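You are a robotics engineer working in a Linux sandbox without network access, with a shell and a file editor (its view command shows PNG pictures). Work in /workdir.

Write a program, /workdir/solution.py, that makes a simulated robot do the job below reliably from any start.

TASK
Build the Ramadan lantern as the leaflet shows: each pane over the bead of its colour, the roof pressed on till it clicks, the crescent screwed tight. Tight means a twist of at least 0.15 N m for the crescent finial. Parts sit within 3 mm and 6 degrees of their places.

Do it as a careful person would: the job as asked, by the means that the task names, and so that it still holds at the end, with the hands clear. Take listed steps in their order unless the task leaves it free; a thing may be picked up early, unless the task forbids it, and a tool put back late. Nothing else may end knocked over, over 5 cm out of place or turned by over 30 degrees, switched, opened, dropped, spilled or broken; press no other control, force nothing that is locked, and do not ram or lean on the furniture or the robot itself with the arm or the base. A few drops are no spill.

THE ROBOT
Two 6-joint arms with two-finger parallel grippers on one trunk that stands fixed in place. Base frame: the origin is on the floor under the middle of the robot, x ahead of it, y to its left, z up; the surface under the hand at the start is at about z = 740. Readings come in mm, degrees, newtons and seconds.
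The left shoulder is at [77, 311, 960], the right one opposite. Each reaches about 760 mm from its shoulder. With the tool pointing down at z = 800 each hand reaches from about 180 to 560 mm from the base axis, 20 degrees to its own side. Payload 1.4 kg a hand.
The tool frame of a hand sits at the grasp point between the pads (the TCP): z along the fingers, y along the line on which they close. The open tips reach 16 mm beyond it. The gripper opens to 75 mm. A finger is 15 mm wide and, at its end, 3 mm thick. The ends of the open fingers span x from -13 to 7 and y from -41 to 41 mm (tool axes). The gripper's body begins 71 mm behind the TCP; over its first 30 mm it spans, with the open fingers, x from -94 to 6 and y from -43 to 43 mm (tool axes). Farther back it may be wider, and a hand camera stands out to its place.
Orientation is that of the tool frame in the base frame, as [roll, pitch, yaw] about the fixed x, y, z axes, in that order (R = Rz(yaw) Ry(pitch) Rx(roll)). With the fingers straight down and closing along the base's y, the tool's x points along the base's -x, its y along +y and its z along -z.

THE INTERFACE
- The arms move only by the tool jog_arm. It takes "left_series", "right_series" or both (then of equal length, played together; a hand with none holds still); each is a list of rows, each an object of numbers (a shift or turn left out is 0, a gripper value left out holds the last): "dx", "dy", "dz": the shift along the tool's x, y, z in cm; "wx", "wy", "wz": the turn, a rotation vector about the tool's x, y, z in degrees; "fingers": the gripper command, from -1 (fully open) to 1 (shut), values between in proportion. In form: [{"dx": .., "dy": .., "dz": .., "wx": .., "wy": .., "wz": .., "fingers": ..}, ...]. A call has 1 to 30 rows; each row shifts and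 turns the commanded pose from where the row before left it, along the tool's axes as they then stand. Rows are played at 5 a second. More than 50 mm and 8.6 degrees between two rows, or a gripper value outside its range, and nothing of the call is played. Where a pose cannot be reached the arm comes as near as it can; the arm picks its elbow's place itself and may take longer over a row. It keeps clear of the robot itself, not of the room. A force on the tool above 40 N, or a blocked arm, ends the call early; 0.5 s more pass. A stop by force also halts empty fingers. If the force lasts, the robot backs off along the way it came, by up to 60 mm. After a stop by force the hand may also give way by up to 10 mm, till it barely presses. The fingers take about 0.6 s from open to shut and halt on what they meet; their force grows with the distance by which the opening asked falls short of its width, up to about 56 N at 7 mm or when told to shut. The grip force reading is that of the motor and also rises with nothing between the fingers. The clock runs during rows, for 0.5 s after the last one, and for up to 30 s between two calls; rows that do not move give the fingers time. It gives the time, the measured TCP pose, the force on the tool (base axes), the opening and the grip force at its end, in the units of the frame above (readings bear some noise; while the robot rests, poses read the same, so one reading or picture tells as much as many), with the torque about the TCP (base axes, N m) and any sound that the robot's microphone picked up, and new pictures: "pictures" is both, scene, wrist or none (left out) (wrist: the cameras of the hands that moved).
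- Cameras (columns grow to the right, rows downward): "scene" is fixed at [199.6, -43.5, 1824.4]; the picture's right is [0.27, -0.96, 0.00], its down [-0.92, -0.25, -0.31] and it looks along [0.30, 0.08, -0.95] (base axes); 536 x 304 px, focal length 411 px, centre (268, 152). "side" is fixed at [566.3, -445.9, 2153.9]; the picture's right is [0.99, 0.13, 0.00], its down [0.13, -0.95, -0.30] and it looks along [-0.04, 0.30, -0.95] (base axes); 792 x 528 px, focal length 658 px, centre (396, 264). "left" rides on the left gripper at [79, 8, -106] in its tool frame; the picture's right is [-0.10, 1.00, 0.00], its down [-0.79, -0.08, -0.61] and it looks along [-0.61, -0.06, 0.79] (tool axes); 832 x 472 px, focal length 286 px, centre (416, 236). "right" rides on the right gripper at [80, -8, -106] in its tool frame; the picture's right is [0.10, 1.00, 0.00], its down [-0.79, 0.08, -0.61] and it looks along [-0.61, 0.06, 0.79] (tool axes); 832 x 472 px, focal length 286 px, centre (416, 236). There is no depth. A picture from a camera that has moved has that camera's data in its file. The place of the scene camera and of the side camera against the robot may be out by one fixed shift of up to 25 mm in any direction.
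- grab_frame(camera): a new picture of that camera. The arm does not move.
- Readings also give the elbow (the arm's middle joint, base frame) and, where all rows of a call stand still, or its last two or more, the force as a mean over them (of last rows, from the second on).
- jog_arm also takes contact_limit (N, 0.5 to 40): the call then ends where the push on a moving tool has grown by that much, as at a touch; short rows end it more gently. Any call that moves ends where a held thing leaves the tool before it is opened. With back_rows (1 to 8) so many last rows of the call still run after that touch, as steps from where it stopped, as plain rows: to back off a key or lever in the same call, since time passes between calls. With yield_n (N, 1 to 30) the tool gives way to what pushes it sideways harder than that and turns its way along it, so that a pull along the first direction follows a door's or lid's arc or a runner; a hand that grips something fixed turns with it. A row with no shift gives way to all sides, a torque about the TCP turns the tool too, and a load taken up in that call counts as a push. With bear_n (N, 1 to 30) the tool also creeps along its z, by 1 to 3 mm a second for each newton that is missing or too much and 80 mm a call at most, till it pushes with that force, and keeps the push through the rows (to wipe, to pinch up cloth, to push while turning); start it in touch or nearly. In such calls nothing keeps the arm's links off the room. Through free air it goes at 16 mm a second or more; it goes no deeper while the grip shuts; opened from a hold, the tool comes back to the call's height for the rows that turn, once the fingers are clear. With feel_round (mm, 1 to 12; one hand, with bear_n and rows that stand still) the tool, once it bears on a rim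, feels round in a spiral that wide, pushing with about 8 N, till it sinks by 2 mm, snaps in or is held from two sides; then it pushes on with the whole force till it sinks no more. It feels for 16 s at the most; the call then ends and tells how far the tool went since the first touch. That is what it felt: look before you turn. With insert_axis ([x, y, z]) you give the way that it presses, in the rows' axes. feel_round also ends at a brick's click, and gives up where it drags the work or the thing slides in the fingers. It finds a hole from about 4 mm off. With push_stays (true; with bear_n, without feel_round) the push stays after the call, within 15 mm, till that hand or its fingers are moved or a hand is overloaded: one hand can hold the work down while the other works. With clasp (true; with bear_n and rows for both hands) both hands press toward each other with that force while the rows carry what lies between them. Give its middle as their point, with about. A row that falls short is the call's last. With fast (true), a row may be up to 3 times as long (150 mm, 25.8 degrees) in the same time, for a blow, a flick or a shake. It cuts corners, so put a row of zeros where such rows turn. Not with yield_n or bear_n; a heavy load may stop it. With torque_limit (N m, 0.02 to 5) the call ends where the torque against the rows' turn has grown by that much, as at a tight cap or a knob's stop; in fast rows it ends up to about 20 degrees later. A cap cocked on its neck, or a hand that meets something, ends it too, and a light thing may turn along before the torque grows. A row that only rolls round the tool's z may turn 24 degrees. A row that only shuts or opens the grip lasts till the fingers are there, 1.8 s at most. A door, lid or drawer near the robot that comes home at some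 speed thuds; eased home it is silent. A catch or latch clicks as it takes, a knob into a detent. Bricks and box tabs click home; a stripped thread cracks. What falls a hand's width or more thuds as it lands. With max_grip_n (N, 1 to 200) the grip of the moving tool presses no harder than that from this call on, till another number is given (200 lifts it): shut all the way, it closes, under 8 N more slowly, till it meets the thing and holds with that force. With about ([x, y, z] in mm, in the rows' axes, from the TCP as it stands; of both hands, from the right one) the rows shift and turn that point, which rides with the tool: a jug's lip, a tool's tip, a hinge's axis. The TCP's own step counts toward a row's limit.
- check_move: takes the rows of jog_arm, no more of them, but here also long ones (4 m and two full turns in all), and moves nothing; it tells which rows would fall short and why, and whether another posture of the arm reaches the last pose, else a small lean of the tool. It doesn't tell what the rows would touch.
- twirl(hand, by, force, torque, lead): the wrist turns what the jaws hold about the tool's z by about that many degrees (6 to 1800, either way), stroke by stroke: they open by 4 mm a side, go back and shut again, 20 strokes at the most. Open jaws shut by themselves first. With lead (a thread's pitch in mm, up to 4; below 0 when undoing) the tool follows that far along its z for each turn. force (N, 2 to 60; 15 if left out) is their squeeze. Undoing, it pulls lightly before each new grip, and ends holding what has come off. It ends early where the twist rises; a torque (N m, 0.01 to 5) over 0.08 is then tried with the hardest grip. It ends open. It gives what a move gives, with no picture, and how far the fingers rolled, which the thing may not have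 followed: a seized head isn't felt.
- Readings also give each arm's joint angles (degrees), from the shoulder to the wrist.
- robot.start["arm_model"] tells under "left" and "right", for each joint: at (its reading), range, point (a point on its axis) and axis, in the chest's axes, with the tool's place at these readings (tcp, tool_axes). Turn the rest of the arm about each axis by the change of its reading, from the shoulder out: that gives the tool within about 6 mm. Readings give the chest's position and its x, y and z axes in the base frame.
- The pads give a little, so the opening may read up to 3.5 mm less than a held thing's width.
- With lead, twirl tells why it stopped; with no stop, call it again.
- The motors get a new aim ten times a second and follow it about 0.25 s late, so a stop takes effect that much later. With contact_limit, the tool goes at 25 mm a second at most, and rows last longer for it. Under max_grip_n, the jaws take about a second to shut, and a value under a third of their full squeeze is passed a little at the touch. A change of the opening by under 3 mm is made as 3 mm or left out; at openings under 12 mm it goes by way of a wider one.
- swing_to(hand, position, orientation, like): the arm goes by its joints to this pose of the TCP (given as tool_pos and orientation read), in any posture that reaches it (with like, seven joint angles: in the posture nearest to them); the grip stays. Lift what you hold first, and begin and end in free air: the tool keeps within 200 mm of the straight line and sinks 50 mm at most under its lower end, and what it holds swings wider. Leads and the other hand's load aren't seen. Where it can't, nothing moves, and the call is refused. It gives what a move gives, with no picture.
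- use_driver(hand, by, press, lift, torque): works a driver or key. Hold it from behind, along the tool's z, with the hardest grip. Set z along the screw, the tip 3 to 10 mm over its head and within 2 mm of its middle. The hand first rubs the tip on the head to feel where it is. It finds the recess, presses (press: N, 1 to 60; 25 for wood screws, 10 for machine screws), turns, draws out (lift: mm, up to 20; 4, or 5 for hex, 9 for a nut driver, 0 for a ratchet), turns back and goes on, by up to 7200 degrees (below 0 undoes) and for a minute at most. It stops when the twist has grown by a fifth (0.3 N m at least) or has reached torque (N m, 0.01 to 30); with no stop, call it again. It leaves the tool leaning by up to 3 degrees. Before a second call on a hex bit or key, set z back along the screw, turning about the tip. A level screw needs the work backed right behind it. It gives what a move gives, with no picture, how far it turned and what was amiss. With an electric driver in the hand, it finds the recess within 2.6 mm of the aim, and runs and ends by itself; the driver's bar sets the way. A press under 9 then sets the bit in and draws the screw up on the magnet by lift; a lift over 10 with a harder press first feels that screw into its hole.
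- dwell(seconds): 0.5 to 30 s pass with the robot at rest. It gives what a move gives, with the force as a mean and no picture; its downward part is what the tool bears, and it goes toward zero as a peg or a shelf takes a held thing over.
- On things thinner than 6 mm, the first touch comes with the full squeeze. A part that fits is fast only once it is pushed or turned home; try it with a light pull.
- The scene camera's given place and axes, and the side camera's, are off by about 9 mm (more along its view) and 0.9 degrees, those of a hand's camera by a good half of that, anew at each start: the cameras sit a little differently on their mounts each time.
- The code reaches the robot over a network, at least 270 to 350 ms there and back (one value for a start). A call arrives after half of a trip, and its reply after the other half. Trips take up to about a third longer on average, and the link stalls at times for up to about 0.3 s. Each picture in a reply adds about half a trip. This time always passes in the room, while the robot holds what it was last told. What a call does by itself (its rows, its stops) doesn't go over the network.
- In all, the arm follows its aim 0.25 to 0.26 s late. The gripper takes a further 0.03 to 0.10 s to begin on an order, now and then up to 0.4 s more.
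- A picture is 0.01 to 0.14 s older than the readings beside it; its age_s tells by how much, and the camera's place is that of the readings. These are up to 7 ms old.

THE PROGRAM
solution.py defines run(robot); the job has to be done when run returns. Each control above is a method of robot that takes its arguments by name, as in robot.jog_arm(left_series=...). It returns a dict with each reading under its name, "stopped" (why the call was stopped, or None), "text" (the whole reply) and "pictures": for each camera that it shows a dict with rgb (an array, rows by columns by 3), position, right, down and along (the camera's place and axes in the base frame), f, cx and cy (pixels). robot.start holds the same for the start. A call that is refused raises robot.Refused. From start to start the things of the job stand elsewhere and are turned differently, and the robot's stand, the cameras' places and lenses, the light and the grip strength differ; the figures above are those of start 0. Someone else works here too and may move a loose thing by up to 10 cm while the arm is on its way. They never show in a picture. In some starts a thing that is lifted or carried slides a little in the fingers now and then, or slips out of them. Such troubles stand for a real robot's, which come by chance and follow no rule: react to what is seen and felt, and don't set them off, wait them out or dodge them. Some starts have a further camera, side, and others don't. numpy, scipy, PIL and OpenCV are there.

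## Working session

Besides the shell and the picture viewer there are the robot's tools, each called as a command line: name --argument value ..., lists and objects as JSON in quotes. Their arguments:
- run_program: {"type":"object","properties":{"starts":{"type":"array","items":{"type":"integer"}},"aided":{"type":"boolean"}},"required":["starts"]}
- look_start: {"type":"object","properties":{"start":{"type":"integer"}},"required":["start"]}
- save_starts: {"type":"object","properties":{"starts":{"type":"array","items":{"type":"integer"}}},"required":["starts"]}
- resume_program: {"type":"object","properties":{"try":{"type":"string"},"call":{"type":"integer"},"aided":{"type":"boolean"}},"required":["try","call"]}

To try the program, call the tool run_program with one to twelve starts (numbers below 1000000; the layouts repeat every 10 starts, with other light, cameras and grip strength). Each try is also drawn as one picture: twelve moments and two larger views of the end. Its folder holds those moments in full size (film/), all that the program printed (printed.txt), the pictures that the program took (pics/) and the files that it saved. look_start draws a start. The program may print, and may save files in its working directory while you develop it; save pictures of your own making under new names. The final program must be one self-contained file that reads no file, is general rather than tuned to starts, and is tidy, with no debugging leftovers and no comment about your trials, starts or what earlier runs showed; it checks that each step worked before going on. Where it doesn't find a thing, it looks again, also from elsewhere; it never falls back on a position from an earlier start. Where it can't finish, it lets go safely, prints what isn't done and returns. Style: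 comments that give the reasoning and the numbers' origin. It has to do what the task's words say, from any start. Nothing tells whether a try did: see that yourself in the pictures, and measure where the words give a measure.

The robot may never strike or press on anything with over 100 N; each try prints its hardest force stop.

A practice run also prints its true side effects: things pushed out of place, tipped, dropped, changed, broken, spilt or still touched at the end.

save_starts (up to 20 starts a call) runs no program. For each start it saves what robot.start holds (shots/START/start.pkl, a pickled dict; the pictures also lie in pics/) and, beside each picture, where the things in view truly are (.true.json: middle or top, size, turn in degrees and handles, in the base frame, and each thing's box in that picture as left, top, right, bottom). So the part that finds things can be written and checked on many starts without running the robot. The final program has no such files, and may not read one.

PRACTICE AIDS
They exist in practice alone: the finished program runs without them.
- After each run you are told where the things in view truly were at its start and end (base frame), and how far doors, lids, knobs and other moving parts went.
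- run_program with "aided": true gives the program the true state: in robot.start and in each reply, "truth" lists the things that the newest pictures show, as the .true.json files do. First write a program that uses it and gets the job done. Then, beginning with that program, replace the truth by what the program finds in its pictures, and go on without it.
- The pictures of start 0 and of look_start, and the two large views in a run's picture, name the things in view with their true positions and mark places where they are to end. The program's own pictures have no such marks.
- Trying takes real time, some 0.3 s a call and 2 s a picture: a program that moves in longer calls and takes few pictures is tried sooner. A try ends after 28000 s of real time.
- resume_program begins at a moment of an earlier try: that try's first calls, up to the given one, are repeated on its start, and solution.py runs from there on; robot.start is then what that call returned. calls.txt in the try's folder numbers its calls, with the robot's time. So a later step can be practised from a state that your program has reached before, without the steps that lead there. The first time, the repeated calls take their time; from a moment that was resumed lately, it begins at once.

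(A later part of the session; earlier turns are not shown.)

```bash
cd /workdir/dev; sed -n 420,831p src/e_job.py
```

```text
                cost += 0.1 * min(30, norm(amounts(inverse(like) @ T)[3:]))
            if gap > 6:
                yield min(arm.ease(T), arm.ease(higher(T, 45))), cost, (grip, side % part.turns[1], pitch), grasp, pose

    def plan(self, part, pose, seat, placings, like=None):
        """The merit of the grasp that best suits both where a part lies and its seat, that grasp, and the part's pose.

        Below zero it serves for taking only. placings keeps what was worked out for the seat.
        """
        options, best = list(self.grasps(part, pose, like)), (-np.inf, None, pose)
        if part.fence and pose[2, 2] < 0.5:  # either end of a lying pane may become its top
            options += self.grasps(part, end_over(part, pose), like)
        for taking, cost, key, grasp, pose in sorted(options, key=lambda option: option[1] - option[0]):
            if taking > 0 and 50 + taking - cost > best[0]:
                if key not in placings:
                    placings[key] = self.best_turn(part, seat, inverse(grasp))[0]
                merit = 50 + min(taking, placings[key]) - cost if placings[key] > 2 else taking - cost - 20
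                best = max(best, (merit, grasp, pose), key=lambda entry: entry[0])
        return best

    # -- taking a part and laying it down

    def take(self, part, pose, seat):
        """Comes over the part, looks again from there, and lifts it."""
        arm, placings, target, gap = self.arm, {}, None, None
        for _ in range(6):
            merit, grasp, pose = self.plan(part, pose, seat, placings, target)
            if grasp is None:
                raise Failed('it lies out of reach')
            target = pose @ grasp
            off = amounts(inverse(arm.tool) @ higher(target, arm.tool[2, 3] - target[2, 3]))
            log('plan', merit, angle(grasp[:3, 2], UP), off)
            if gap == 22 and norm(off[:3]) < 6 and norm(off[3:]) < 6:
                break
            if gap and norm(off[:3]) < 20 and norm(off[3:]) < 15:
                gap = 22
                arm.go(higher(target, max(gap, arm.tool[2, 3] - target[2, 3] - 8)), higher(target, gap), pace=0.5, pictures='wrist')
            else:
                gap = 45
                self.travel(higher(target, gap), width=part.opening, pictures='wrist')
            self.last_place = apply(pose, part.shape.middle)[:2]
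            fit = self.spot(arm.view(), part, self.last_place, 0, True, pose)
            if fit.score < part.sure - 0.1:
                raise Failed('it is no longer where it was')
            pose = fit.pose
        arm.go(higher(target, 15), pace=0.3)
        arm.settle(ZERO, target[:3, 3] + 14 * UP, 1.5)
        # A flat pane is only 4 high, about the error in height, so there the tips go down till they touch.
        flat = part.fence and apply(pose, part.shape.marks[:, 0])[:, 2].min() > apply(target, fingers(0))[:, 2].min() - 3
        short = arm.sink(ZERO, target[:3, 3] - 7 * flat * UP)
        held = inverse(arm.tool) @ (higher(pose, min(short - 7, 4)) if flat else pose)
        if part.shape.gaps(apply(inverse(held), PAD)).min() > 6:
            raise Failed('something is in the way of the fingers')
        if flat:
            arm.press(ZERO, -6 * UP)
        arm.hold(width=0, max_grip_n=part.force)
        log('grip', short, arm.width, apply(held, part.grips[0] * UP))
        if abs(arm.width - part.width) > 4:
            arm.let_go(part.opening)
            raise Failed('the fingers missed it')
        arm.part, self.lay = part, pose
        arm.held = arm.gripped = shift(0, -apply(held, part.grips[0] * UP)[1]) @ held  # the fingers centre it
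        arm.go(higher(arm.tool, LIFT), pace=0.25)

    def lay_aside(self, seat):
        """Sets the part down on a free spot, upright or as it lay before, so that it can be taken to suit its seat.

        If there is no such spot, it goes back where it came from.
        """
        arm, part, placings, options = self.arm, self.arm.part, {}, []
        around = np.array([320, 230 * arm.left, TABLE])
        view = self.look_at(around, 330, 0, 65) or self.view()
        view.blockers.append((self.lantern, self.frame))
        spots = sorted((around + (x, y, 0) for x in range(-40, 121, 40) for y in range(-80, 121, 40)),
                       key=lambda spot: view.clutter(spot, 55) + norm(spot - around) / 2000)
        lay = shift(*-apply(self.lay, part.shape.middle)[:2]) @ self.lay
        lay = higher(lay, TABLE - apply(lay, part.shape.marks[:, 0])[:, 2].min())
        lays = ([lay] if lay[2, 2] < 0.4 else []) + ([] if part.fence else [shift(0, 0, TABLE)])
        for spot, lay, yaw in itertools.product(spots[:4], lays, ROUND[::2]):
            pose = shift(*spot[:2]) @ rz(yaw) @ lay
            T = pose @ inverse(arm.held)
            lowest = min(apply(T, BULK), key=lambda point: point[2])
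            if min(arm.room(T), arm.room(higher(T, 45)), self.gap(T) - 15, lowest[2] - TABLE - 15) > 4:
                clutter = view.clutter(spot, 55) + view.clutter([*lowest[:2], TABLE], 55)
                options.append((self.plan(part, pose, seat, placings)[0] - 60 * clutter, pose))
        merit, pose = max(options, key=lambda option: option[0], default=(0, self.lay))
        log('aside', merit, show(pose))
        target = pose @ inverse(arm.held)
        self.travel(higher(target, 40))
        arm.go(higher(target, 16), pace=0.3)
        arm.sink(ZERO, target[:3, 3] - 20 * UP)
        self.last_place = apply(pose, part.shape.middle)[:2]
        arm.let_go(part.opening)
        arm.go(higher(arm.tool, 45), pace=0.5)

    # -- putting a part in its place

    def hover(self, part, seat):
        """Brings the part over its seat. Where hand and part hide the lantern, that is looked at from both sides first."""
        arm, rise = self.arm, part.entry - seat[2, 3] + HOVER
        over, stand, tops = higher(self.frame @ seat, rise) @ inverse(arm.held), self.stand, []
        self.travel(over, pictures='wrist')
        view = self.view()
        if len(view.edges(self.lantern, self.frame)[0]) >= 110:
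            return view

        def merit(offset):
            T = shift(*offset) @ over
            upper = view.edges(self.lantern, shift(*-offset) @ self.frame)[0][:, 2] > self.top - 110
            return upper.sum() - 0.6 * norm(offset) + 100 * min(0, arm.room(T) - 3, self.gap(T, arm.points()) - 12)

        for side in (0, 180):
            turns = heading(over[:, 1]) + side + np.arange(-75, 76, 25)
            offset = max((apply(rz(a), [r, 0, z]) for a in turns for r in (40, 65, 90) for z in (3, 20)), key=merit)
            log('aside', merit(offset), offset)
            if merit(offset) > -50:
                arm.go(over, shift(*offset) @ over, pictures='wrist')
                if self.find_lantern(self.view(), self.frame).pose is not None:
                    tops.append(self.frame[:2, 3])
        if not tops or stand != self.stand or norm(tops[0] - tops[-1]) > 7:
            self.seek_lantern()
            raise Failed('the lantern is not where it was')
        self.frame = shift(*(tops[0] - tops[-1]) / 2) @ self.frame
        arm.go(higher(self.frame @ seat, rise) @ inverse(arm.held), pictures='wrist')
        return self.view()

    def enter(self, part, seat):
        """Looks and corrects till the part has gone in. Returns the seat's pose as this posture sees it."""
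        arm, view, over, stops = self.arm, self.hover(part, seat), part.entry - seat[2, 3], []
        for _ in range(20):
            place, foot = self.follow_lantern(view) @ seat, arm.held[:3, 3]
            error = amounts(inverse(place) @ arm.tool @ arm.held)
            gap = error[2] - over
            log('enter', gap, error)
            # A picture gives the depth to 3 mm; against an earlier miss the arm's readings give it to 1.
            if norm(error[:2]) < 4.5 and stops and (gap < -0.6 * part.bite or arm.tool[2, 3] < max(stops) - 3.5):
                return place
            # After a miss the aim is varied, mostly along the camera's view, where one picture tells least.
            along = rz(heading(place[:3, 3] - view.camera[:3, 3]))
            aim = shift(*apply(along, [*SECOND_AIMS[len(stops) % len(SECOND_AIMS)], 0])) @ place @ shift(0, 0, over)
            crooked = norm(error[3:5] if part.turns is ROUND else error[3:]) > 2
            if gap < 0 or (stops and arm.tool[2, 3] < stops[-1] + 1):
                arm.go(higher(arm.tool, 6 - gap), aim @ shift(0, 0, 6) @ inverse(arm.held), pace=0.3, pictures='wrist')
            elif crooked or gap > 12 or norm(error[:2]) > 6:
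                arm.go(aim @ shift(0, 0, 6) @ inverse(arm.held), pace=0.36, pictures='wrist')
            else:
                arm.settle(foot, apply(aim, 4 * UP))
                short = arm.sink(foot, apply(aim, -part.bite * UP))
                log('sunk', short, (inverse(aim) @ arm.tool @ arm.held)[:3, 3])
                stops.append(arm.tool[2, 3])
            view = self.view()
        raise Failed('it would not go in')

    def put(self, part, seat):
        arm = self.arm
        place = self.enter(part, seat)
        end = place @ shift(0, 0, self.release(part, seat, arm.held)[1])
        if (arm.tool @ arm.held)[2, 3] - end[2, 3] > 10:
            arm.go(end @ shift(0, 0, 5) @ inverse(arm.held), pace=0.25)
        short = arm.sink(arm.held[:3, 3], end[:3, 3])
        log('down', short, amounts(inverse(end) @ arm.tool @ arm.held))
        if short > 6:
            arm.go(higher(end, part.entry - seat[2, 3] + 10) @ inverse(arm.held), pace=0.3)
            raise Failed('it stuck on its way down')
        if part is ROOF_PART:
            self.press_home()
        arm.let_go(part.opening)
        # A hand that came from the side leaves that way; the others go straight up.
        back = arm.tool @ shift(0, 0, -45)
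        arm.go(back if arm.tool[2, 2] > -0.6 and arm.room(back) > 0 else higher(arm.tool, 30), pace=0.4)

    def press_home(self):
        """Presses the roof on, ever harder, till it is heard to click; the robot stops itself at 40 N."""
        arm = self.arm
        foot = arm.held[:3, 3]
        for force in range(6, 40, 4):
            clicked = self.clicked()
            arm.press(foot, -force * UP)
            log('press', force, apply(arm.tool, foot), arm.reply[arm.side + '_ft_force'], arm.heard)
            if clicked:
                break
        arm.press(foot, ZERO)
        if not self.clicked():
            arm.go(higher(arm.tool, 20), pace=0.3)
            raise Failed('it did not click')

    def clicked(self):
        return any(sound in self.arm.heard for sound in ('snap', 'click'))

    def push_down(self, seat, rise):
        """Pushes a pane that hangs in its grooves home with the shut fingertips."""
        arm, top = self.arm, self.frame @ seat @ shift(0, 0, PANE_HEIGHT)
        T = max((top @ rz(side) @ ry(pitch) @ shift(0, 0, -16) for side in (90, 270) for pitch in range(150, 211, 10)),
                key=lambda T: min(arm.ease(T), arm.ease(higher(T, rise + 20)), self.gap(T)) + 20 * -T[2, 2])
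        self.travel(higher(T, rise + 20), width=0)
        arm.sink(16 * UP, top[:3, 3])
        arm.go(higher(T, rise + 20), pace=0.4)

    def inspect(self, part, seat, azimuth=0.0):
        """Looks at the part's seat from the side. Returns the part's pose in the lantern, or None if it is not there."""
        middle = apply(self.frame @ seat, part.shape.middle)
        facing = wrap(heading((self.frame @ seat)[:, 1]) - heading(middle - self.arm.base), 180)
        azimuth += 0.6 * facing if part.fence else 0
        for more, distance in ((0, 220), (30, 260), (-30, 260)):
            view = self.look_at(middle, distance, azimuth + more, 55 if seat[2, 3] < ROOF_SEAT else 30)
            if view is None:
                continue
            view.blockers.append((part.shape, self.frame @ seat))
            frame = self.find_lantern(view, self.frame).pose
            if frame is None:
                continue
            view.blockers[-1] = (self.lantern, frame)
            yaws = range(0, 180, 20) if part is FINIAL_PART else (0,)
            fits = [view.fit(part.shape, frame @ higher(seat, rise) @ rz(yaw), 3, (1, 1, 4, 1, 1, 2 + 2 * len(yaws)))
                    for rise in (0, -6, 6, 14, 24, *range(34, 85 * (part.fence > 0), 10)) for yaw in yaws]
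            fit = best_fit(fits)
            log('inspect', fit.score, fit.count, '' if fit.pose is None else (round(float(view.share(part.shape, fit.pose)), 2),
                amounts(inverse(frame @ seat) @ fit.pose)))
            if fit.score > 0.5 and view.share(part.shape, fit.pose) > 0.3:
                return inverse(frame) @ fit.pose
        self.seek_lantern()
        return None

    def seated(self, part, seat):
        """Whether pictures show the part down in its seat. If so, it counts as part of the lantern from now on."""
        for azimuth in (0, 20, -20, 40):
            found = self.inspect(part, seat, azimuth)
            if found is None:
                return False
            rise = found[2, 3] - seat[2, 3]
            if rise < 3.5 or part is FINIAL_PART:  # that one is still to be turned
                if part is not FINIAL_PART:
                    self.lantern = self.lantern.joined(part.shape, seat, edges=part in (ROOF_PART, DOME_PART))
                return True
            if part.fence:
                with self.retrying('pushing the pane home'):
                    self.push_down(seat, rise)
        raise Lost('it stays too high')

    @contextlib.contextmanager
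    def retrying(self, what):
        """Catches a failed try and backs the hand off, ready for the next one."""
        try:
            yield
        except Failed as trouble:
            print(f'{what}: {trouble}; trying again')
            arm = self.arm
            with contextlib.suppress(Failed):
                if arm.part:
                    arm.check_load()
                    if not arm.part:
                        self.last_place = arm.tool[:2, 3]
                arm.go(higher(arm.tool, 30), pace=0.4)

    def mount(self, part, seats):
        """Fetches a part and puts it in the first of the seats that suits, till a picture shows it there.

        That seat is struck off the list.
        """
        self.last_place, self.neighbours = None, []
        for _ in range(10):
            with self.retrying(part.shape.name):
                if self.top == POST_TOP and self.astray()[0] > 45:
                    worker = self.arm
                    self.use(self.right if worker is self.left else self.left)
                    self.sight(0, 55, 280)
                    self.bring_frame()
                    self.use(worker)
                    self.sight(0, 55, 280)
                if not self.arm.part:
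                    pose = self.hunt(part)
                    self.take(part, pose, next((s for s in seats[:-1] if self.plan(part, pose, s, {})[0] > 0), seats[-1]))
                for choice, seat in enumerate(seats):
                    merit, turned = self.best_turn(part, seat, self.arm.held)
                    log('turn', merit, choice)
                    if merit >= 1:
                        break
                else:
                    self.lay_aside(seats[-1])
                    continue
                self.arm.heard = ''
                self.put(part, turned)
                self.last_place = self.frame[:2, 3]
                if not self.seated(part, turned):
                    raise Failed('it is not in its place')
                self.top = max(self.top, seats.pop(choice)[2, 3] + 2 * part.shape.middle[2])
                return
        raise Lost('it could not be put in its place')

    # -- the crescent

    def screw(self, finial):
        """Turns the crescent down its thread by half turns, then tightens it. finial is its pose in the lantern."""
        arm, centre, tilt = self.arm, apply(self.frame, NUT_GRIP * UP), 0
        ahead = heading(centre - arm.base)

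        def grip(azimuth, rise=0.0):
            # Leaning by 13 degrees keeps the wrist in reach all the way round; higher up it has to lean more.
            return shift(*centre + rise * UP) @ rz(ahead) @ ry(-tilt) @ rz(azimuth) @ ry(167 - 0.3 * max(rise, 0))

        def sweep(end, rise=0.0):
            start = wrap(heading(arm.tool[:, 1]) - 90 - ahead)
            return [grip(azimuth, rise) for azimuth in np.linspace(start, end, 7)[1:]]

        tilt = np.clip(4 - arm.room(grip(90)), 0, 8)  # far out, the pads have to take up a slant
        self.travel(grip(0, 68), width=50, pictures='wrist')
        for rise in (30, 0):
            centre = apply(self.follow_lantern(self.view()), NUT_GRIP * UP)
            arm.go(grip(0, arm.tool[2, 3] - centre[2]), grip(0, rise), pace=0.36, pictures='wrist')
        # The fingers take the nut on both sides of the crescent's plate.
        azimuth = wrap(heading((self.frame @ finial)[:, 0]) - ahead, 180)
        try:
            for _ in range(24):
                azimuth += 180 * (azimuth < -75)
                arm.hold(width=50)
                arm.go(*sweep(azimuth))
                arm.settle(ZERO, centre, 1.2)
                arm.hold(width=0, max_grip_n=40)
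                if abs(arm.width - FINIAL_PART.width) > 4:
                    raise Failed('the fingers missed the nut')
                snug = arm.go(*sweep(-90, -3), torque_limit=0.15)
                log('stroke', snug, arm.width, arm.reply[arm.side + '_wrist_torque'], arm.reply[arm.side + '_ft_force'], arm.tool[:3, 3] - centre)
                if snug and self.tighten(centre):
                    return
                azimuth = wrap(heading(arm.tool[:, 1]) - 90 - ahead)
            raise Failed('it did not get tight')
        finally:
            arm.let_go(50)
            arm.go(*sweep(0), grip(0, 68), pace=0.7)

    def tighten(self, centre):
        """Turns on in small steps till the twist reads twice what is asked, as friction is in the reading too.

        The twist grows by 0.017 N m a degree, and the whole lantern turns along from 0.45 N m on.
        """
        arm, twists = self.arm, [0.0]
        for _ in range(14):
            aim = about(centre, rz(-2)) @ arm.aim
            if abs(arm.joints_of(aim)[0][5]) > JOINT_SPANS[5]:
                break
            arm.play(arm.bridge(arm.joints_of(aim)[0], 3), max_grip_n=200)
            twists.append(arm.reply[arm.side + '_wrist_torque'][2])
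            if min(twists[-2:]) > 0.32:
                break
        log('twists', twists)
        arm.press(ZERO, ZERO)
        return sorted(twists)[-2:][0] > 0.24

    def screw_tight(self):
        """Screws the crescent on with the nearer arm, till it is tight and a picture shows it down on the dome."""
        tight = False
        for _ in range(6):
            with self.retrying('screwing the crescent'):
                self.use(min((self.left, self.right), key=lambda arm: norm(self.frame[:3, 3] - arm.base) - 25 * (arm is self.arm)))
                finial = self.inspect(FINIAL_PART, shift(0, 0, FINIAL_SEAT))
                if tight and finial is not None and finial[2, 3] < FINIAL_SEAT + 3:
                    return
                tight = False
                if finial is None:
                    self.mount(FINIAL_PART, [shift(0, 0, FINIAL_START)])
                    continue
                self.screw(finial)
                tight = True
        raise Lost('it could not be screwed tight')

    # -- the leaflet

    def build(self, todo):
        """Works through the leaflet, striking each step off the list as it is done."""
        for arm in (self.right, self.left):
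            arm.find_camera()
        self.use(self.left)
        for _ in range(3):
            with self.retrying('setting up the frame'):
                faces = self.set_up_frame()
                break
        else:
            raise Lost('the frame could not be set up')
        for colour, face in faces.items():
            for half in (0, 180):
                self.lantern = self.lantern.joined(bead(colour), rz(60 * face + half), edges=False)
        steps = [(CANDLE_PART, [shift(0, 0, FLOOR)]),
                 *((PANE_PARTS[colour], [rz(60 * face + half) @ shift(0, PANE_APOTHEM, FLOOR) for half in (0, 180)])
                   for colour, face in faces.items()),
                 (ROOF_PART, [shift(0, 0, ROOF_SEAT)]), (DOME_PART, [shift(0, 0, DOME_SEAT)]),
                 (FINIAL_PART, [shift(0, 0, FINIAL_START)])]
        for part, seats in steps:
            seats.sort(key=lambda seat: (self.frame @ seat)[0, 3])
            while seats:
                self.mount(part, seats)
                todo.pop(0)
        self.screw_tight()
        todo.pop(0)

    def clear_away(self):
        """Sets down whatever is still held and takes the hand away."""
        with contextlib.suppress(Failed):
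            if self.arm.part:
                self.lay_aside(shift(0, 0, FLOOR))
        with contextlib.suppress(Failed):
            self.park()


def run(robot):
    job = Job(robot)
    todo = ['candle', *(f'{colour} pane' for colour in GLASS for _ in range(2)), 'roof', 'dome', 'crescent', 'screwing']
    try:
        job.build(todo)
        print('The lantern is built.')
    except (Failed, Lost) as trouble:
        print(f'Stopped at the {todo[0]}: {trouble}. Not done: {", ".join(todo)}.')
    job.clear_away()
```

```bash
cd /workdir/dev; cat build.sh x_full.py tools.py lib.py ed.py ov.py x_res.py x_st.py x_drop.py x_d1.py
```

```text
#!/bin/bash
# build.sh [script] : library + dev tools + script -> solution.py ; no argument: the clean program
cd /workdir/dev
if [ -z "$1" ]; then cat src/[a-e]_*.py > ../solution.py
else (cat src/[a-e]_*.py; echo; echo "import pickle,time,os,sys; np.set_printoptions(precision=2,suppress=True,linewidth=200)"; cat tools.py "$@") > ../solution.py; fi
python -m py_compile ../solution.py && wc -l ../solution.py
_run=run
def run(robot):
    instrument(); watch_paths(); R=Logged(robot); m0=Job.mount; s0=Job.screw_tight; n=[0]
    def mount(job,part,seats):
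        save_state(job,'%d'%n[0],seats=seats,part=part.shape.name); n[0]+=1; t=time.time(); c=time.process_time(); log('=====',part.shape.name); r=m0(job,part,seats); log('took',time.time()-t,time.process_time()-c,job.arm.reply['time']); return r
    def screw(job):
        save_state(job,'screw'); return s0(job)
    Job.mount=mount; Job.screw_tight=screw
    so=sys.stdout; sys.stdout=open('out.txt','w')
    try: (RESUME if 'RESUME' in globals() else _run)(R)
    except Exception:
        import traceback; traceback.print_exc(file=sys.stdout)
    finally:
        sys.stdout.close(); sys.stdout=so
        print(''.join([l[:200] for l in open('out.txt') if not l.startswith('#') or 'STOP' in l or 'reach' in l or 'EVENT' in l][-12:]))

def overlay(view,things,box=None,sc=3,solid=True):
    E=[view.edges(s,T,solid=solid)[1:3] for s,T in things]; U=np.concatenate([e[0] for e in E])
    if box is None: box=(*np.maximum(U.min(0)-15,0).astype(int),*(U.max(0)+15).astype(int)) if len(U) else (0,0,832,472)
    img=cv2.resize((255*(view.rgb[box[1]:box[3],box[0]:box[2]]/255.)**.7).astype(np.uint8),None,fx=sc,fy=sc,interpolation=cv2.INTER_CUBIC)
    for (u,n),col in zip(E,[(0,255,255),(255,0,255),(255,255,255),(0,255,0)]*9):
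        for a,b in zip(u,n):
            q=(a-box[:2]+.5)*sc-.5; t=np.array([b[1],-b[0]])*1.5
            cv2.line(img,tuple(((q-t)*16).astype(int)),tuple(((q+t)*16).astype(int)),col,1,cv2.LINE_AA,4)
    return img
def sheet(ims,nc,out):
    w=max(i.shape[1] for i in ims); h=max(i.shape[0] for i in ims); W=np.zeros((h*((len(ims)+nc-1)//nc),w*nc,3),np.uint8)
    for k,i in enumerate(ims): W[(k//nc)*h:(k//nc)*h+i.shape[0],(k%nc)*w:(k%nc)*w+i.shape[1]]=i
    cv2.imwrite(out,W[...,::-1])
class FakeRobot:
    def __init__(s,rep): s.start=rep
def arm_of(rep,side=None):
    if isinstance(rep,str): rep=pickle.load(open(rep,'rb'))
    return Arm(FakeRobot(rep),side or list(rep['pictures'])[0])
def truth(rep,name): return [t for t in rep.get('truth',[]) if name in t['name']]
def tpose(t): return shift(*t['centre'])@rz(t['yaw'])@rx(t['tilt'])@shift(0,0,-t['size'][2]/2)
def show(T): return '[%.1f %.1f %.1f | yaw %.1f tilt %.1f]'%(*T[:3,3],heading(T[:,0]),angle(T[:3,2],UP))
# ---- run-time logging
KNOWN=set(); NCALL=[0]
def log(*a):
    print('#%d'%NCALL[0],*[round(x,2) if isinstance(x,float) else x for x in a],flush=True)
def note(kind,**k):
    with open('log.pkl','ab') as f: pickle.dump(dict(kind=kind,call=NCALL[0],**k),f)
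class Logged:
    def __init__(s,robot): s.r=robot; s.start=robot.start; s.Refused=robot.Refused; s.truth={}; s.keep(robot.start)
    def keep(s,rep):
        if rep.get('truth'): s.truth=rep['truth']
    def __getattr__(s,name):
        def call(**k):
            rep=getattr(s.r,name)(**k); NCALL[0]+=1; s.keep(rep)
            note('call',name=name,args=k,rep={a:b for a,b in rep.items() if a!='pictures'})
            if rep.get('stopped'): log('STOP',rep['stopped'])
            extra=[l for l in rep['text'].split('\n') if not l.startswith(('time','left_','right_','chest','truth')) and l.strip() and 'picture' not in l and 'joints allow' not in l and l!='taken' and 'head pan' not in l and 'stops so far' not in l]
            if extra and not rep.get('stopped'): log('TEXT',' / '.join(extra)[:300])
            return rep
        return call
def instrument():
    fit0=View.fit; play0=Arm.play; view0=Arm.view
    def view(s):
        v=view0(s); v.tag=(NCALL[0],s.side,s.width,s.tool); cv2.imwrite('v%03d_%s.png'%v.tag[:2],v.rgb[...,::-1],[16,1]); return v
    def fit(s,shape,guess,*a,**k):
        f=fit0(s,shape,guess,*a,**k)
        key=(shape.name,len(shape.marks),len(shape.solids),float(shape.limbs.sum()))
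        if key not in KNOWN: KNOWN.add(key); note('shape',key=key,data=shape.__dict__)
        if f.pose is not None: note('fit',shape=key,name=shape.name,tag=getattr(s,'tag',None),camera=s.camera,f=s.f,guess=guess,pose=f.pose,score=f.score,count=f.count,info=f.info,caller=sys._getframe(1).f_code.co_name)
        return f
    def play(s,commands,*a,**k):
        r=play0(s,commands,*a,**k); note('play',side=s.side,command=s.command,q=s.q,lag=s.lag,errors=s.errors); return r
    View.fit=fit; Arm.play=play; Arm.view=view
def save_state(job,name,**more):
    st=dict(call=NCALL[0],job={k:v for k,v in job.__dict__.items() if k not in('left','right','lantern','robot','arm','spilt','neighbours')},side=job.arm.side,lantern=job.lantern.__dict__,more=more,
            arms={a.side:{k:v for k,v in a.__dict__.items() if k not in('robot','reply','part','job')} for a in (job.left,job.right)})
    pickle.dump(st,open('state_%s.pkl'%name,'wb')); log('STATE',name)
def load_state(job,path):
    st=pickle.load(open(path,'rb')); job.__dict__.update(st['job']); job.lantern=copy.copy(FRAME); job.lantern.__dict__=st['lantern']; NCALL[0]=st['call']; job.arm=getattr(job,st['side'])
    for a in (job.left,job.right): a.__dict__.update(st['arms'][a.side])
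    return st['more']
def records(run):
    out=[]
    with open('/workdir/runs/%s/log.pkl'%run,'rb') as f:
        while True:
            try: out.append(pickle.load(f))
            except EOFError: return out

def tfit(job,arm,R,name,shape,pick=None,T=None):
    """look at a thing known from the truth and fit it"""
    if T is None:
        ts=[t for t in R.start['truth']+list(R.truth) if name in t['name'] and 'board' not in t['name']]
        t=pick(ts) if pick else ts[-1]; T=tpose(t)
    c=apply(T,shape.middle)
    P=[outlook(c,d,heading(c-arm.base),e) for d in (250,300,350) for e in (55,45)]
    job.travel(arm,[p for p in P if arm.room(p)>10 and p[2,3]>920][0],job.safe,width=10,pictures='wrist')
    v=arm.view(); C=v.search(shape,[shift(0,0,T[2,3])@shift(*-T[:3,3])@T],T[:2,3],0,keep=1)
    f=v.fit(shape,C[0],5); log(name,f.score,f.count,show(f.pose),show(T)); return f.pose
def first(run,name): 
    import json
    return tpose([t for t in json.load(open('/workdir/shots/%d/pics/000_scene.true.json'%(run%10)))['things'] if name in t['name'] and 'board' not in t['name']][0])

def view_of(run,r):
    """the View of a logged fit"""
    n,side,width,tool=r['tag']; rgb=cv2.imread('/workdir/runs/%s/v%03d_%s.png'%(run,n,side))[...,::-1].copy()
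    v=View(dict(rgb=rgb,f=r['f'],cx=416,cy=236),r['camera'],colour_cast(rgb)); v.blockers.append((hand_shape(width),tool)); v.tag=r['tag']; return v
def watch_paths():
    j0=Job.__init__; f0=Arm.follow
    def init(job,robot): j0(job,robot); job.left.job=job.right.job=job
    def follow(arm,path,*a,**k):
        job=arm.__dict__.get('job')
        if job is not None and job.frame is not None and len(path)>30 and 'torque_limit' not in k and len(path)<40:
            g=[job.gap(arm.true_pose(q),arm.points()) for q in [arm.q,*path]]
            if min(g)<min(g[0],g[-1],8)-2: log('NEAR',min(g),int(np.argmin(g)),g[0],g[-1])
        return f0(arm,path,*a,**k)
    Job.__init__=init; Arm.follow=follow
import glob as _g, os as _o, pickle, time, sys
for _f in sorted(_g.glob('/workdir/dev/src/[a-e]_*.py')): exec(compile(open(_f).read(),_f,'exec'))
np.set_printoptions(precision=2,suppress=True,linewidth=200)
exec(open('/workdir/dev/tools.py').read())
def sub(f,a,b,n=1):
    s=open('/workdir/dev/src/'+f).read(); assert s.count(a)>=1,(f,a); open('/workdir/dev/src/'+f,'w').write(s.replace(a,b,n))
def cut(f,a,b,new):
    s=open('/workdir/dev/src/'+f).read(); i=s.index(a); j=s.index(b,i); open('/workdir/dev/src/'+f,'w').write(s[:i]+new+s[j:])
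A,B,C,D,J='a_geometry.py','b_shapes.py','c_vision.py','d_arm.py','e_job.py'
# ov.py run scale ncol call[,call..] [name filter]: overlays of the last fit of each (call, shape)
from lib import *
run,sc,nc=sys.argv[1],float(sys.argv[2]),int(sys.argv[3]); calls=[int(c) for c in sys.argv[4].split(',')]; flt=sys.argv[5] if len(sys.argv)>5 else ''
R=records(run); ims=[]
def shape_of(r):
    if r.get('shape'): s=copy.copy(FRAME); s.__dict__=shapes[r['shape']]; return s
    return {s.name:s for s in (FRAME,ROOF,DOME,FINIAL,CANDLE,*PANES.values())}[r['name']]
shapes={r['key']:r['data'] for r in R if r['kind']=='shape'}
for c in calls:
    F=[r for r in R if r['kind']=='fit' and r['call']==c and r['name']!='hand' and flt in r['name']]; best={}
    for r in F:
        if r['name'] not in best or r['score']>=best[r['name']]['score']-.02: best[r['name']]=r
    if not best: continue
    for r in best.values(): print(c,r['name'],r['caller'],round(r['score'],2),r['count'],show(r['pose']))
    im=overlay(view_of(run,F[-1]),[(shape_of(r),r['pose']) for r in best.values()],sc=sc); cv2.putText(im,str(c),(3,14),0,.5,(255,255,255)); ims.append(im)
sheet(ims,nc,'../pics/m.png')
def RESUME(R):
    job=Job(R); more=load_state(job,STATE)
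    P={p.shape.name:p for p in (CANDLE_PART,ROOF_PART,DOME_PART,FINIAL_PART,*PANE_PARTS.values())}
    rest=[(ROOF_PART,[shift(0,0,ROOF_SEAT)]),(DOME_PART,[shift(0,0,DOME_SEAT)]),(FINIAL_PART,[shift(0,0,FINIAL_START)])]
    found=more.get('found')
    if 'screw' not in STATE:
        k=int(STATE[-5])
        for part,seats in (rest[k-7:] if k>=7 else [(P[more['part']],more['seats'])]):
            while seats: found=job.mount(part,seats)
    if 'screw' in STATE or k>=7: job.screw_tight()
    job.park(); print('done')
STATE='/workdir/runs/024_start114/state_9.pkl'
# dev: the program lets parts fall on purpose, to practise getting them back
def inject(job_cls,robot):
    rng=np.random.default_rng(int(abs(robot.start['left_tool_pos'][0]*1000+robot.start['right_ft_force'][0]*100+robot.start['pictures']['left']['rgb'].sum()))%2**31)
    todo=dict(DROPS); h0=job_cls.hover; m1=job_cls.mount
    def hover(job,part,seat):
        n=part.shape.name
        if todo.get(n,0)>0:
            todo[n]-=1; arm=job.arm; mode=rng.choice(MODES)
            if mode>0:
                over=higher(job.frame@seat,part.entry-seat[2,3]+HOVER)@inverse(arm.held)
                a=job.raised(arm.tool,TABLE+max(130,job.top)+18); 
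                if mode==1: arm.go(a)
                else:
                    f=rng.uniform(.15,.62); b=job.raised(shift(*(f*(over-a)[:2,3]))@a,TABLE+max(130,job.top)+18); arm.go(a,b)
            log('DROP',n,mode,show(arm.tool)); arm.hold(width=part.opening); arm.robot.dwell(seconds=2); arm.width=0; arm.part=None; job.last_place=arm.tool[:2,3]
            raise Failed('dropped on purpose')
        return h0(job,part,seat)
    def mount(job,part,seats):
        try: return m1(job,part,seats)
        except Lost as e:
            log('LOST',part.shape.name,e); job.clear_away(); 
            if part in (ROOF_PART,DOME_PART,FINIAL_PART): raise
            seats.pop(0)
    job_cls.hover=hover; job_cls.mount=mount
_run2=_run
def _run(R):
    inject(Job,R); _run2(R)
DROPS={'candle':1,'red pane':1,'green pane':1,'blue pane':1,'roof':1,'dome':1,'finial':1}; MODES=[0,1,2,2]
Job.screw_tight=lambda job: None
```

```bash
cd /workdir/runs; ls | tail -15; grep -n "=====" 032_start145/out.txt; awk '/===== green pane/{c++} c==2' 032_start145/out.txt | cut -c1-170 | head -60
```

```text
028_start137
028_start138
028_start139
032_start134
032_start140
032_start141
032_start142
032_start143
032_start144
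032_start145
032_start146
032_start147
032_start148
032_start149
032_start150
28:#23 ===== candle
53:#54 ===== red pane
75:#90 ===== red pane
100:#122 ===== green pane
125:#153 ===== green pane
#153 ===== green pane
#154 spot green pane 0.94 100 [583.2 112.6 744.0 | yaw 92.5 tilt 2.9]
#155 spot green pane 0.96 100 [596.9 104.7 746.5 | yaw 85.9 tilt 2.2]
#155 plan 61.84 150.0 [-53.96  -1.75  25.44  -7.06  -6.87 -13.82]
#156 spot green pane 0.96 100 [589.6 108.9 750.9 | yaw 89.1 tilt 0.8]
#156 plan 61.41 150.0 [ 2.07  1.46 -1.31 -2.24  2.74 -2.12]
#157 spot green pane 0.97 100 [589.5 108.8 751.0 | yaw 89.1 tilt 0.8]
#157 plan 61.83 150.0 [-0.48 -1.41  0.26 -0.03  0.34  0.2 ]
#164 grip 0.67 51.4 [-0.92  0.37  1.27]
#165 turn 15.0 0
#166 held 0.66 123 True [-0.58 -0.23 -1.85  0.07 -3.56  0.12]
#166 aside 144.68 [-89.41  10.33  20.  ]
#167 held 0.68 122 True [-0.71 -0.11 -1.54  0.17 -3.7   0.19]
#167 lantern 0.88 217 [320.3 23.0 740.9 | yaw -21.2 tilt 0.8]
#167 aside 213.97 [-82.59 -35.76   3.  ]
#168 held 0.66 124 True [-0.45 -0.2  -1.43 -0.03 -3.94 -0.13]
#168 lantern 0.84 293 [321.1 22.5 742.4 | yaw -21.2 tilt 0.7]
#169 held 0.58 124 True [ 0.13 -0.2  -1.24 -0.14 -3.91 -0.52]
#169 follow 0.92 112 [321.6 25.1 740.4 | yaw -21.0 tilt 0.4]
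#169 enter 17.57 [ -1.56   0.29 121.57  -0.89  -0.24   0.47]
#170 held 0.62 123 True [-0.66 -0.16 -2.11 -0.07 -3.36 -0.32]
#170 follow 0.87 132 [321.7 24.6 741.0 | yaw -21.1 tilt 0.4]
#170 enter 4.63 [  0.79   0.84 108.63   0.35  -0.52   0.03]
#180 sunk -0.51 [-0.14 -1.9  -9.5 ]
#181 held 0.63 124 True [ 1.   -0.33 -0.58 -0.26 -4.88 -0.02]
#181 follow 0.9 140 [319.9 23.6 740.6 | yaw -21.4 tilt 0.3]
#181 enter -11.2 [ 1.8  -5.7  92.8  -0.17 -2.02 -0.23]
#182 held 0.63 123 True [-0.51 -0.16 -1.78  0.08 -3.56  0.03]
#182 follow 0.89 133 [321.5 24.0 741.0 | yaw -21.2 tilt 0.3]
#182 enter 6.17 [ -1.19   0.29 110.17   1.37  -0.31  -0.12]
#190 sunk -1.46 [  1.58   1.93 -10.46]
#191 held 0.64 123 True [ 0.05 -0.31 -1.36 -0.27 -4.1  -0.07]
#191 follow 0.89 154 [321.7 24.9 740.7 | yaw -20.9 tilt 0.2]
#191 enter -10.78 [ 1.34  1.69 93.22  2.47 -1.88  0.43]
#195 down -0.97 [ 2.08  7.46 -1.    1.83 -0.98 -0.42]
#198 lantern 0.89 376 [320.3 23.5 741.0 | yaw -21.2 tilt 0.6]
#198 inspect 0.28 60 (0.07, array([ 0.25, -0.04, 13.11,  0.32,  0.4 ,  0.83]))
#199 lantern 0.85 341 [320.1 23.0 740.8 | yaw -21.5 tilt 0.3]
#199 inspect 0.17 68 (0.0, array([ 0.09, -0.06, 23.66, -0.16,  0.33,  5.23]))
#200 lantern 0.86 408 [321.7 24.9 739.6 | yaw -20.9 tilt 0.3]
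#200 inspect 0.2 68 (0.0, array([ 0.11,  0.09, 22.94,  0.14,  0.17, -1.39]))
#201 lantern 0.89 511 [322.6 22.7 737.5 | yaw -21.2 tilt 0.4]
green pane: it is not in its place; trying again
#203 spot green pane 0.0 0 
#204 spot green pane 0.0 0 
#205 spot green pane 0.0 0 
#206 spot green pane 0.0 0 
#207 spot green pane 0.18 100 [240.2 51.8 752.0 | yaw 114.4 tilt 2.8]
#208 spot green pane 0.0 0 
#209 spot green pane 0.0 0 
#210 spot green pane 0.0 0 
#212 spot green pane 0.0 0 
#213 spot green pane 0.0 0 
#214 spot green pane 0.0 0 
#215 spot green pane 0.49 82 [251.5 -10.0 759.7 | yaw 42.0 tilt 1.3]
#216 spot green pane 0.28 116 [238.1 -24.3 758.1 | yaw 104.9 tilt 25.9]
#217 spot green pane 0.0 0 
#218 spot green pane 0.0 0 
#219 spot green pane 0.0 0 
#221 spot green pane 0.0 0 
```

```bash
cd /workdir/runs; awk '/===== roof/{c++} c>=1' 032_start142/out.txt | cut -c1-150 | grep -v "spot roof 0.0" | head -75
```

```text
#261 ===== roof
#263 spot roof 0.96 394 [476.6 -242.5 748.3 | yaw 19.6 tilt 0.8]
#264 spot roof 0.26 419 [492.5 -257.1 757.4 | yaw 35.9 tilt 4.0]
#265 spot roof 0.97 387 [521.6 -266.6 748.7 | yaw 19.9 tilt 0.8]
#266 spot roof 0.95 397 [522.3 -263.2 750.7 | yaw 20.2 tilt 0.5]
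#266 plan 69.26 165.0 [ -9.23   0.7    2.19  -3.09  -1.48 -15.47]
#267 spot roof 0.96 355 [521.4 -262.0 751.1 | yaw 20.1 tilt 0.4]
#267 plan 69.26 165.0 [ 2.2   0.54 -0.6   0.01  0.25 -0.11]
#268 spot roof 0.94 353 [521.1 -262.2 750.9 | yaw 20.2 tilt 0.5]
#268 plan 69.25 165.0 [ 1.42  0.39 -0.38 -0.03 -0.06  0.17]
#275 grip -1.79 46.7 [-1.79 -0.65 -1.41]
#276 turn 19.48 0
#277 held 0.91 327 True [ 0.95  0.25 -0.25 -0.14  0.26  0.08]
#277 aside 139.97 [-80.57  40.11   3.  ]
#278 held 0.94 327 True [ 0.96  0.26 -0.25 -0.09  0.21  0.12]
#278 lantern 0.94 222 [312.4 10.5 741.8 | yaw -21.1 tilt 0.3]
#278 aside 113.17 [ 24.92 -31.29  20.  ]
#279 held 0.92 327 True [ 0.97  0.27 -0.35 -0.17  0.3   0.06]
#279 lantern 0.93 154 [313.0 9.0 739.9 | yaw -21.4 tilt 0.2]
#280 held 0.9 327 True [ 0.94  0.28 -0.26 -0.12  0.29  0.07]
#280 follow 0.97 72 [312.3 10.1 740.5 | yaw -21.2 tilt 0.1]
#280 enter 17.86 [-0.73  0.22 25.86 -0.04  0.13 -0.16]
#281 held 0.89 327 True [ 0.95  0.28 -0.27 -0.12  0.27  0.05]
#281 follow 0.95 69 [312.4 9.1 740.5 | yaw -21.3 tilt 0.2]
#281 enter 4.93 [-0.38  0.36 12.93  0.04  0.3   0.2 ]
#285 sunk 0.11 [ 0.2  -0.04 -4.89]
#286 held 0.9 327 True [ 0.94  0.28 -0.24 -0.11  0.28  0.05]
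#286 follow 0.97 68 [312.7 9.1 740.4 | yaw -21.3 tilt 0.2]
#286 enter -4.87 [ 0.2   0.05  3.13 -0.19  1.43  0.23]
#289 down 3.12 [ 0.12  0.01  3.12 -0.28  1.93  0.2 ]
#290 press 6 [311.29   9.29 863.25] [1.6, 1.3, 4.8] 
#291 press 10 [311.22   9.25 861.79] [0.3, -0.3, 8.4] 
#292 press 14 [310.66   7.97 860.65] [-0.5, -1.4, 13.0] 
#293 press 18 [310.52   7.48 859.98] [-3.4, -2.4, 15.2] 
#294 TEXT heard: snap
#294 press 22 [308.82   6.77 858.47] [-2.1, -2.9, 18.4] heard: snap
#295 press 26 [307.87   6.72 857.82] [-0.5, -2.9, 23.4] heard: snap
#299 lantern 0.0 0 
#300 lantern 0.0 0 
#301 lantern 0.0 0 
#302 lantern 0.62 439 [315.1 9.5 740.0 | yaw -22.1 tilt 1.4]
#303 lantern 0.46 236 [314.1 6.2 739.0 | yaw -20.1 tilt 1.8]
#304 lantern 0.67 454 [313.9 9.9 736.8 | yaw -21.0 tilt 0.6]
roof: it is not in its place; trying again
#307 spot roof 0.61 118 [352.7 -141.3 741.4 | yaw 38.9 tilt 4.3]
#308 spot roof 0.26 239 [335.4 -146.4 788.4 | yaw -145.9 tilt 124.2]
#309 TEXT heard: pop
#311 spot roof 0.35 137 [313.5 61.8 798.8 | yaw 167.0 tilt 121.9]
#312 spot roof 0.42 223 [293.9 47.6 798.8 | yaw 169.6 tilt 119.7]
#313 spot roof 0.44 148 [279.3 65.3 797.8 | yaw -152.2 tilt 122.6]
#315 spot roof 0.47 338 [408.7 -213.4 794.2 | yaw -13.1 tilt 116.6]
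#317 spot roof 0.21 282 [510.3 -406.8 787.5 | yaw -108.8 tilt 124.4]
#318 spot roof 0.24 194 [476.4 -435.3 791.7 | yaw -132.9 tilt 120.0]
#319 spot roof 0.42 143 [311.7 -57.1 800.5 | yaw 177.5 tilt 119.6]
#320 spot roof 0.49 250 [283.0 -46.8 802.6 | yaw 82.5 tilt 126.4]
#321 spot roof 0.25 127 [323.0 -64.9 802.9 | yaw 6.9 tilt 133.2]
#322 spot roof 0.28 148 [506.5 -306.1 800.8 | yaw 20.9 tilt 123.3]
#323 spot roof 0.54 201 [379.8 197.5 795.3 | yaw -36.7 tilt 123.5]
#324 spot roof 0.12 297 [271.0 261.1 796.9 | yaw 83.2 tilt 113.2]
#328 spot roof 0.46 138 [317.0 52.4 793.6 | yaw 139.2 tilt 120.7]
#329 spot roof 0.54 263 [262.7 193.0 807.7 | yaw -25.7 tilt 121.9]
#330 TEXT left hand out of reach, approached as far as the arm can: row 3 (row 3: the arm would meet the robot's body; short by 4.0 mm and 1.0 degrees
roof: the arm fell short; trying again
#333 spot roof 0.41 219 [288.7 31.4 788.4 | yaw -36.5 tilt 125.1]
#336 spot roof 0.33 130 [317.9 38.5 798.7 | yaw -153.1 tilt 118.7]
#337 spot roof 0.53 205 [263.1 192.2 805.0 | yaw -26.0 tilt 120.9]
#338 TEXT left hand out of reach, approached as far as the arm can: row 3 (row 3: the arm would meet the robot's body; short by 9.0 mm and 2.0 degrees
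roof: the arm fell short; trying again
#341 spot roof 0.39 218 [288.3 32.8 791.4 | yaw -39.0 tilt 124.5]
#345 spot roof 0.56 263 [262.7 192.7 807.8 | yaw -25.6 tilt 121.9]
#346 TEXT left hand out of reach, approached as far as the arm can: row 3 (row 3: the arm would meet the robot's body; short by 6.0 mm and 1.0 degrees
roof: the arm fell short; trying again
#349 spot roof 0.42 217 [289.0 32.4 789.9 | yaw -33.9 tilt 125.6]
#352 spot roof 0.26 135 [311.1 62.6 795.8 | yaw 164.3 tilt 113.3]
#353 spot roof 0.54 204 [263.2 192.4 805.9 | yaw -26.2 tilt 121.2]
```

```bash
cd /workdir/dev; python ov.py 032_start145 2.5 2 166,170,181,191 green; grep -h "held" ../runs/032_start145/out.txt | awk '{print $3}' | tr '\n' ' '
```

```text
166 green pane view 0.66 124 [378.4 28.1 888.2 | yaw 98.4 tilt 3.5]
170 green pane view 0.61 124 [373.3 33.9 872.7 | yaw 98.6 tilt 0.4]
181 green pane view 0.63 124 [377.2 33.9 857.2 | yaw 98.4 tilt 2.1]
191 green pane view 0.64 124 [371.6 34.1 857.7 | yaw 99.4 tilt 3.2]
0.69 0.75 0.79 0.7 0.66 0.97 0.94 0.92 0.81 0.79 0.76 0.66 0.68 0.66 0.58 0.62 0.63 0.63 0.64 
```

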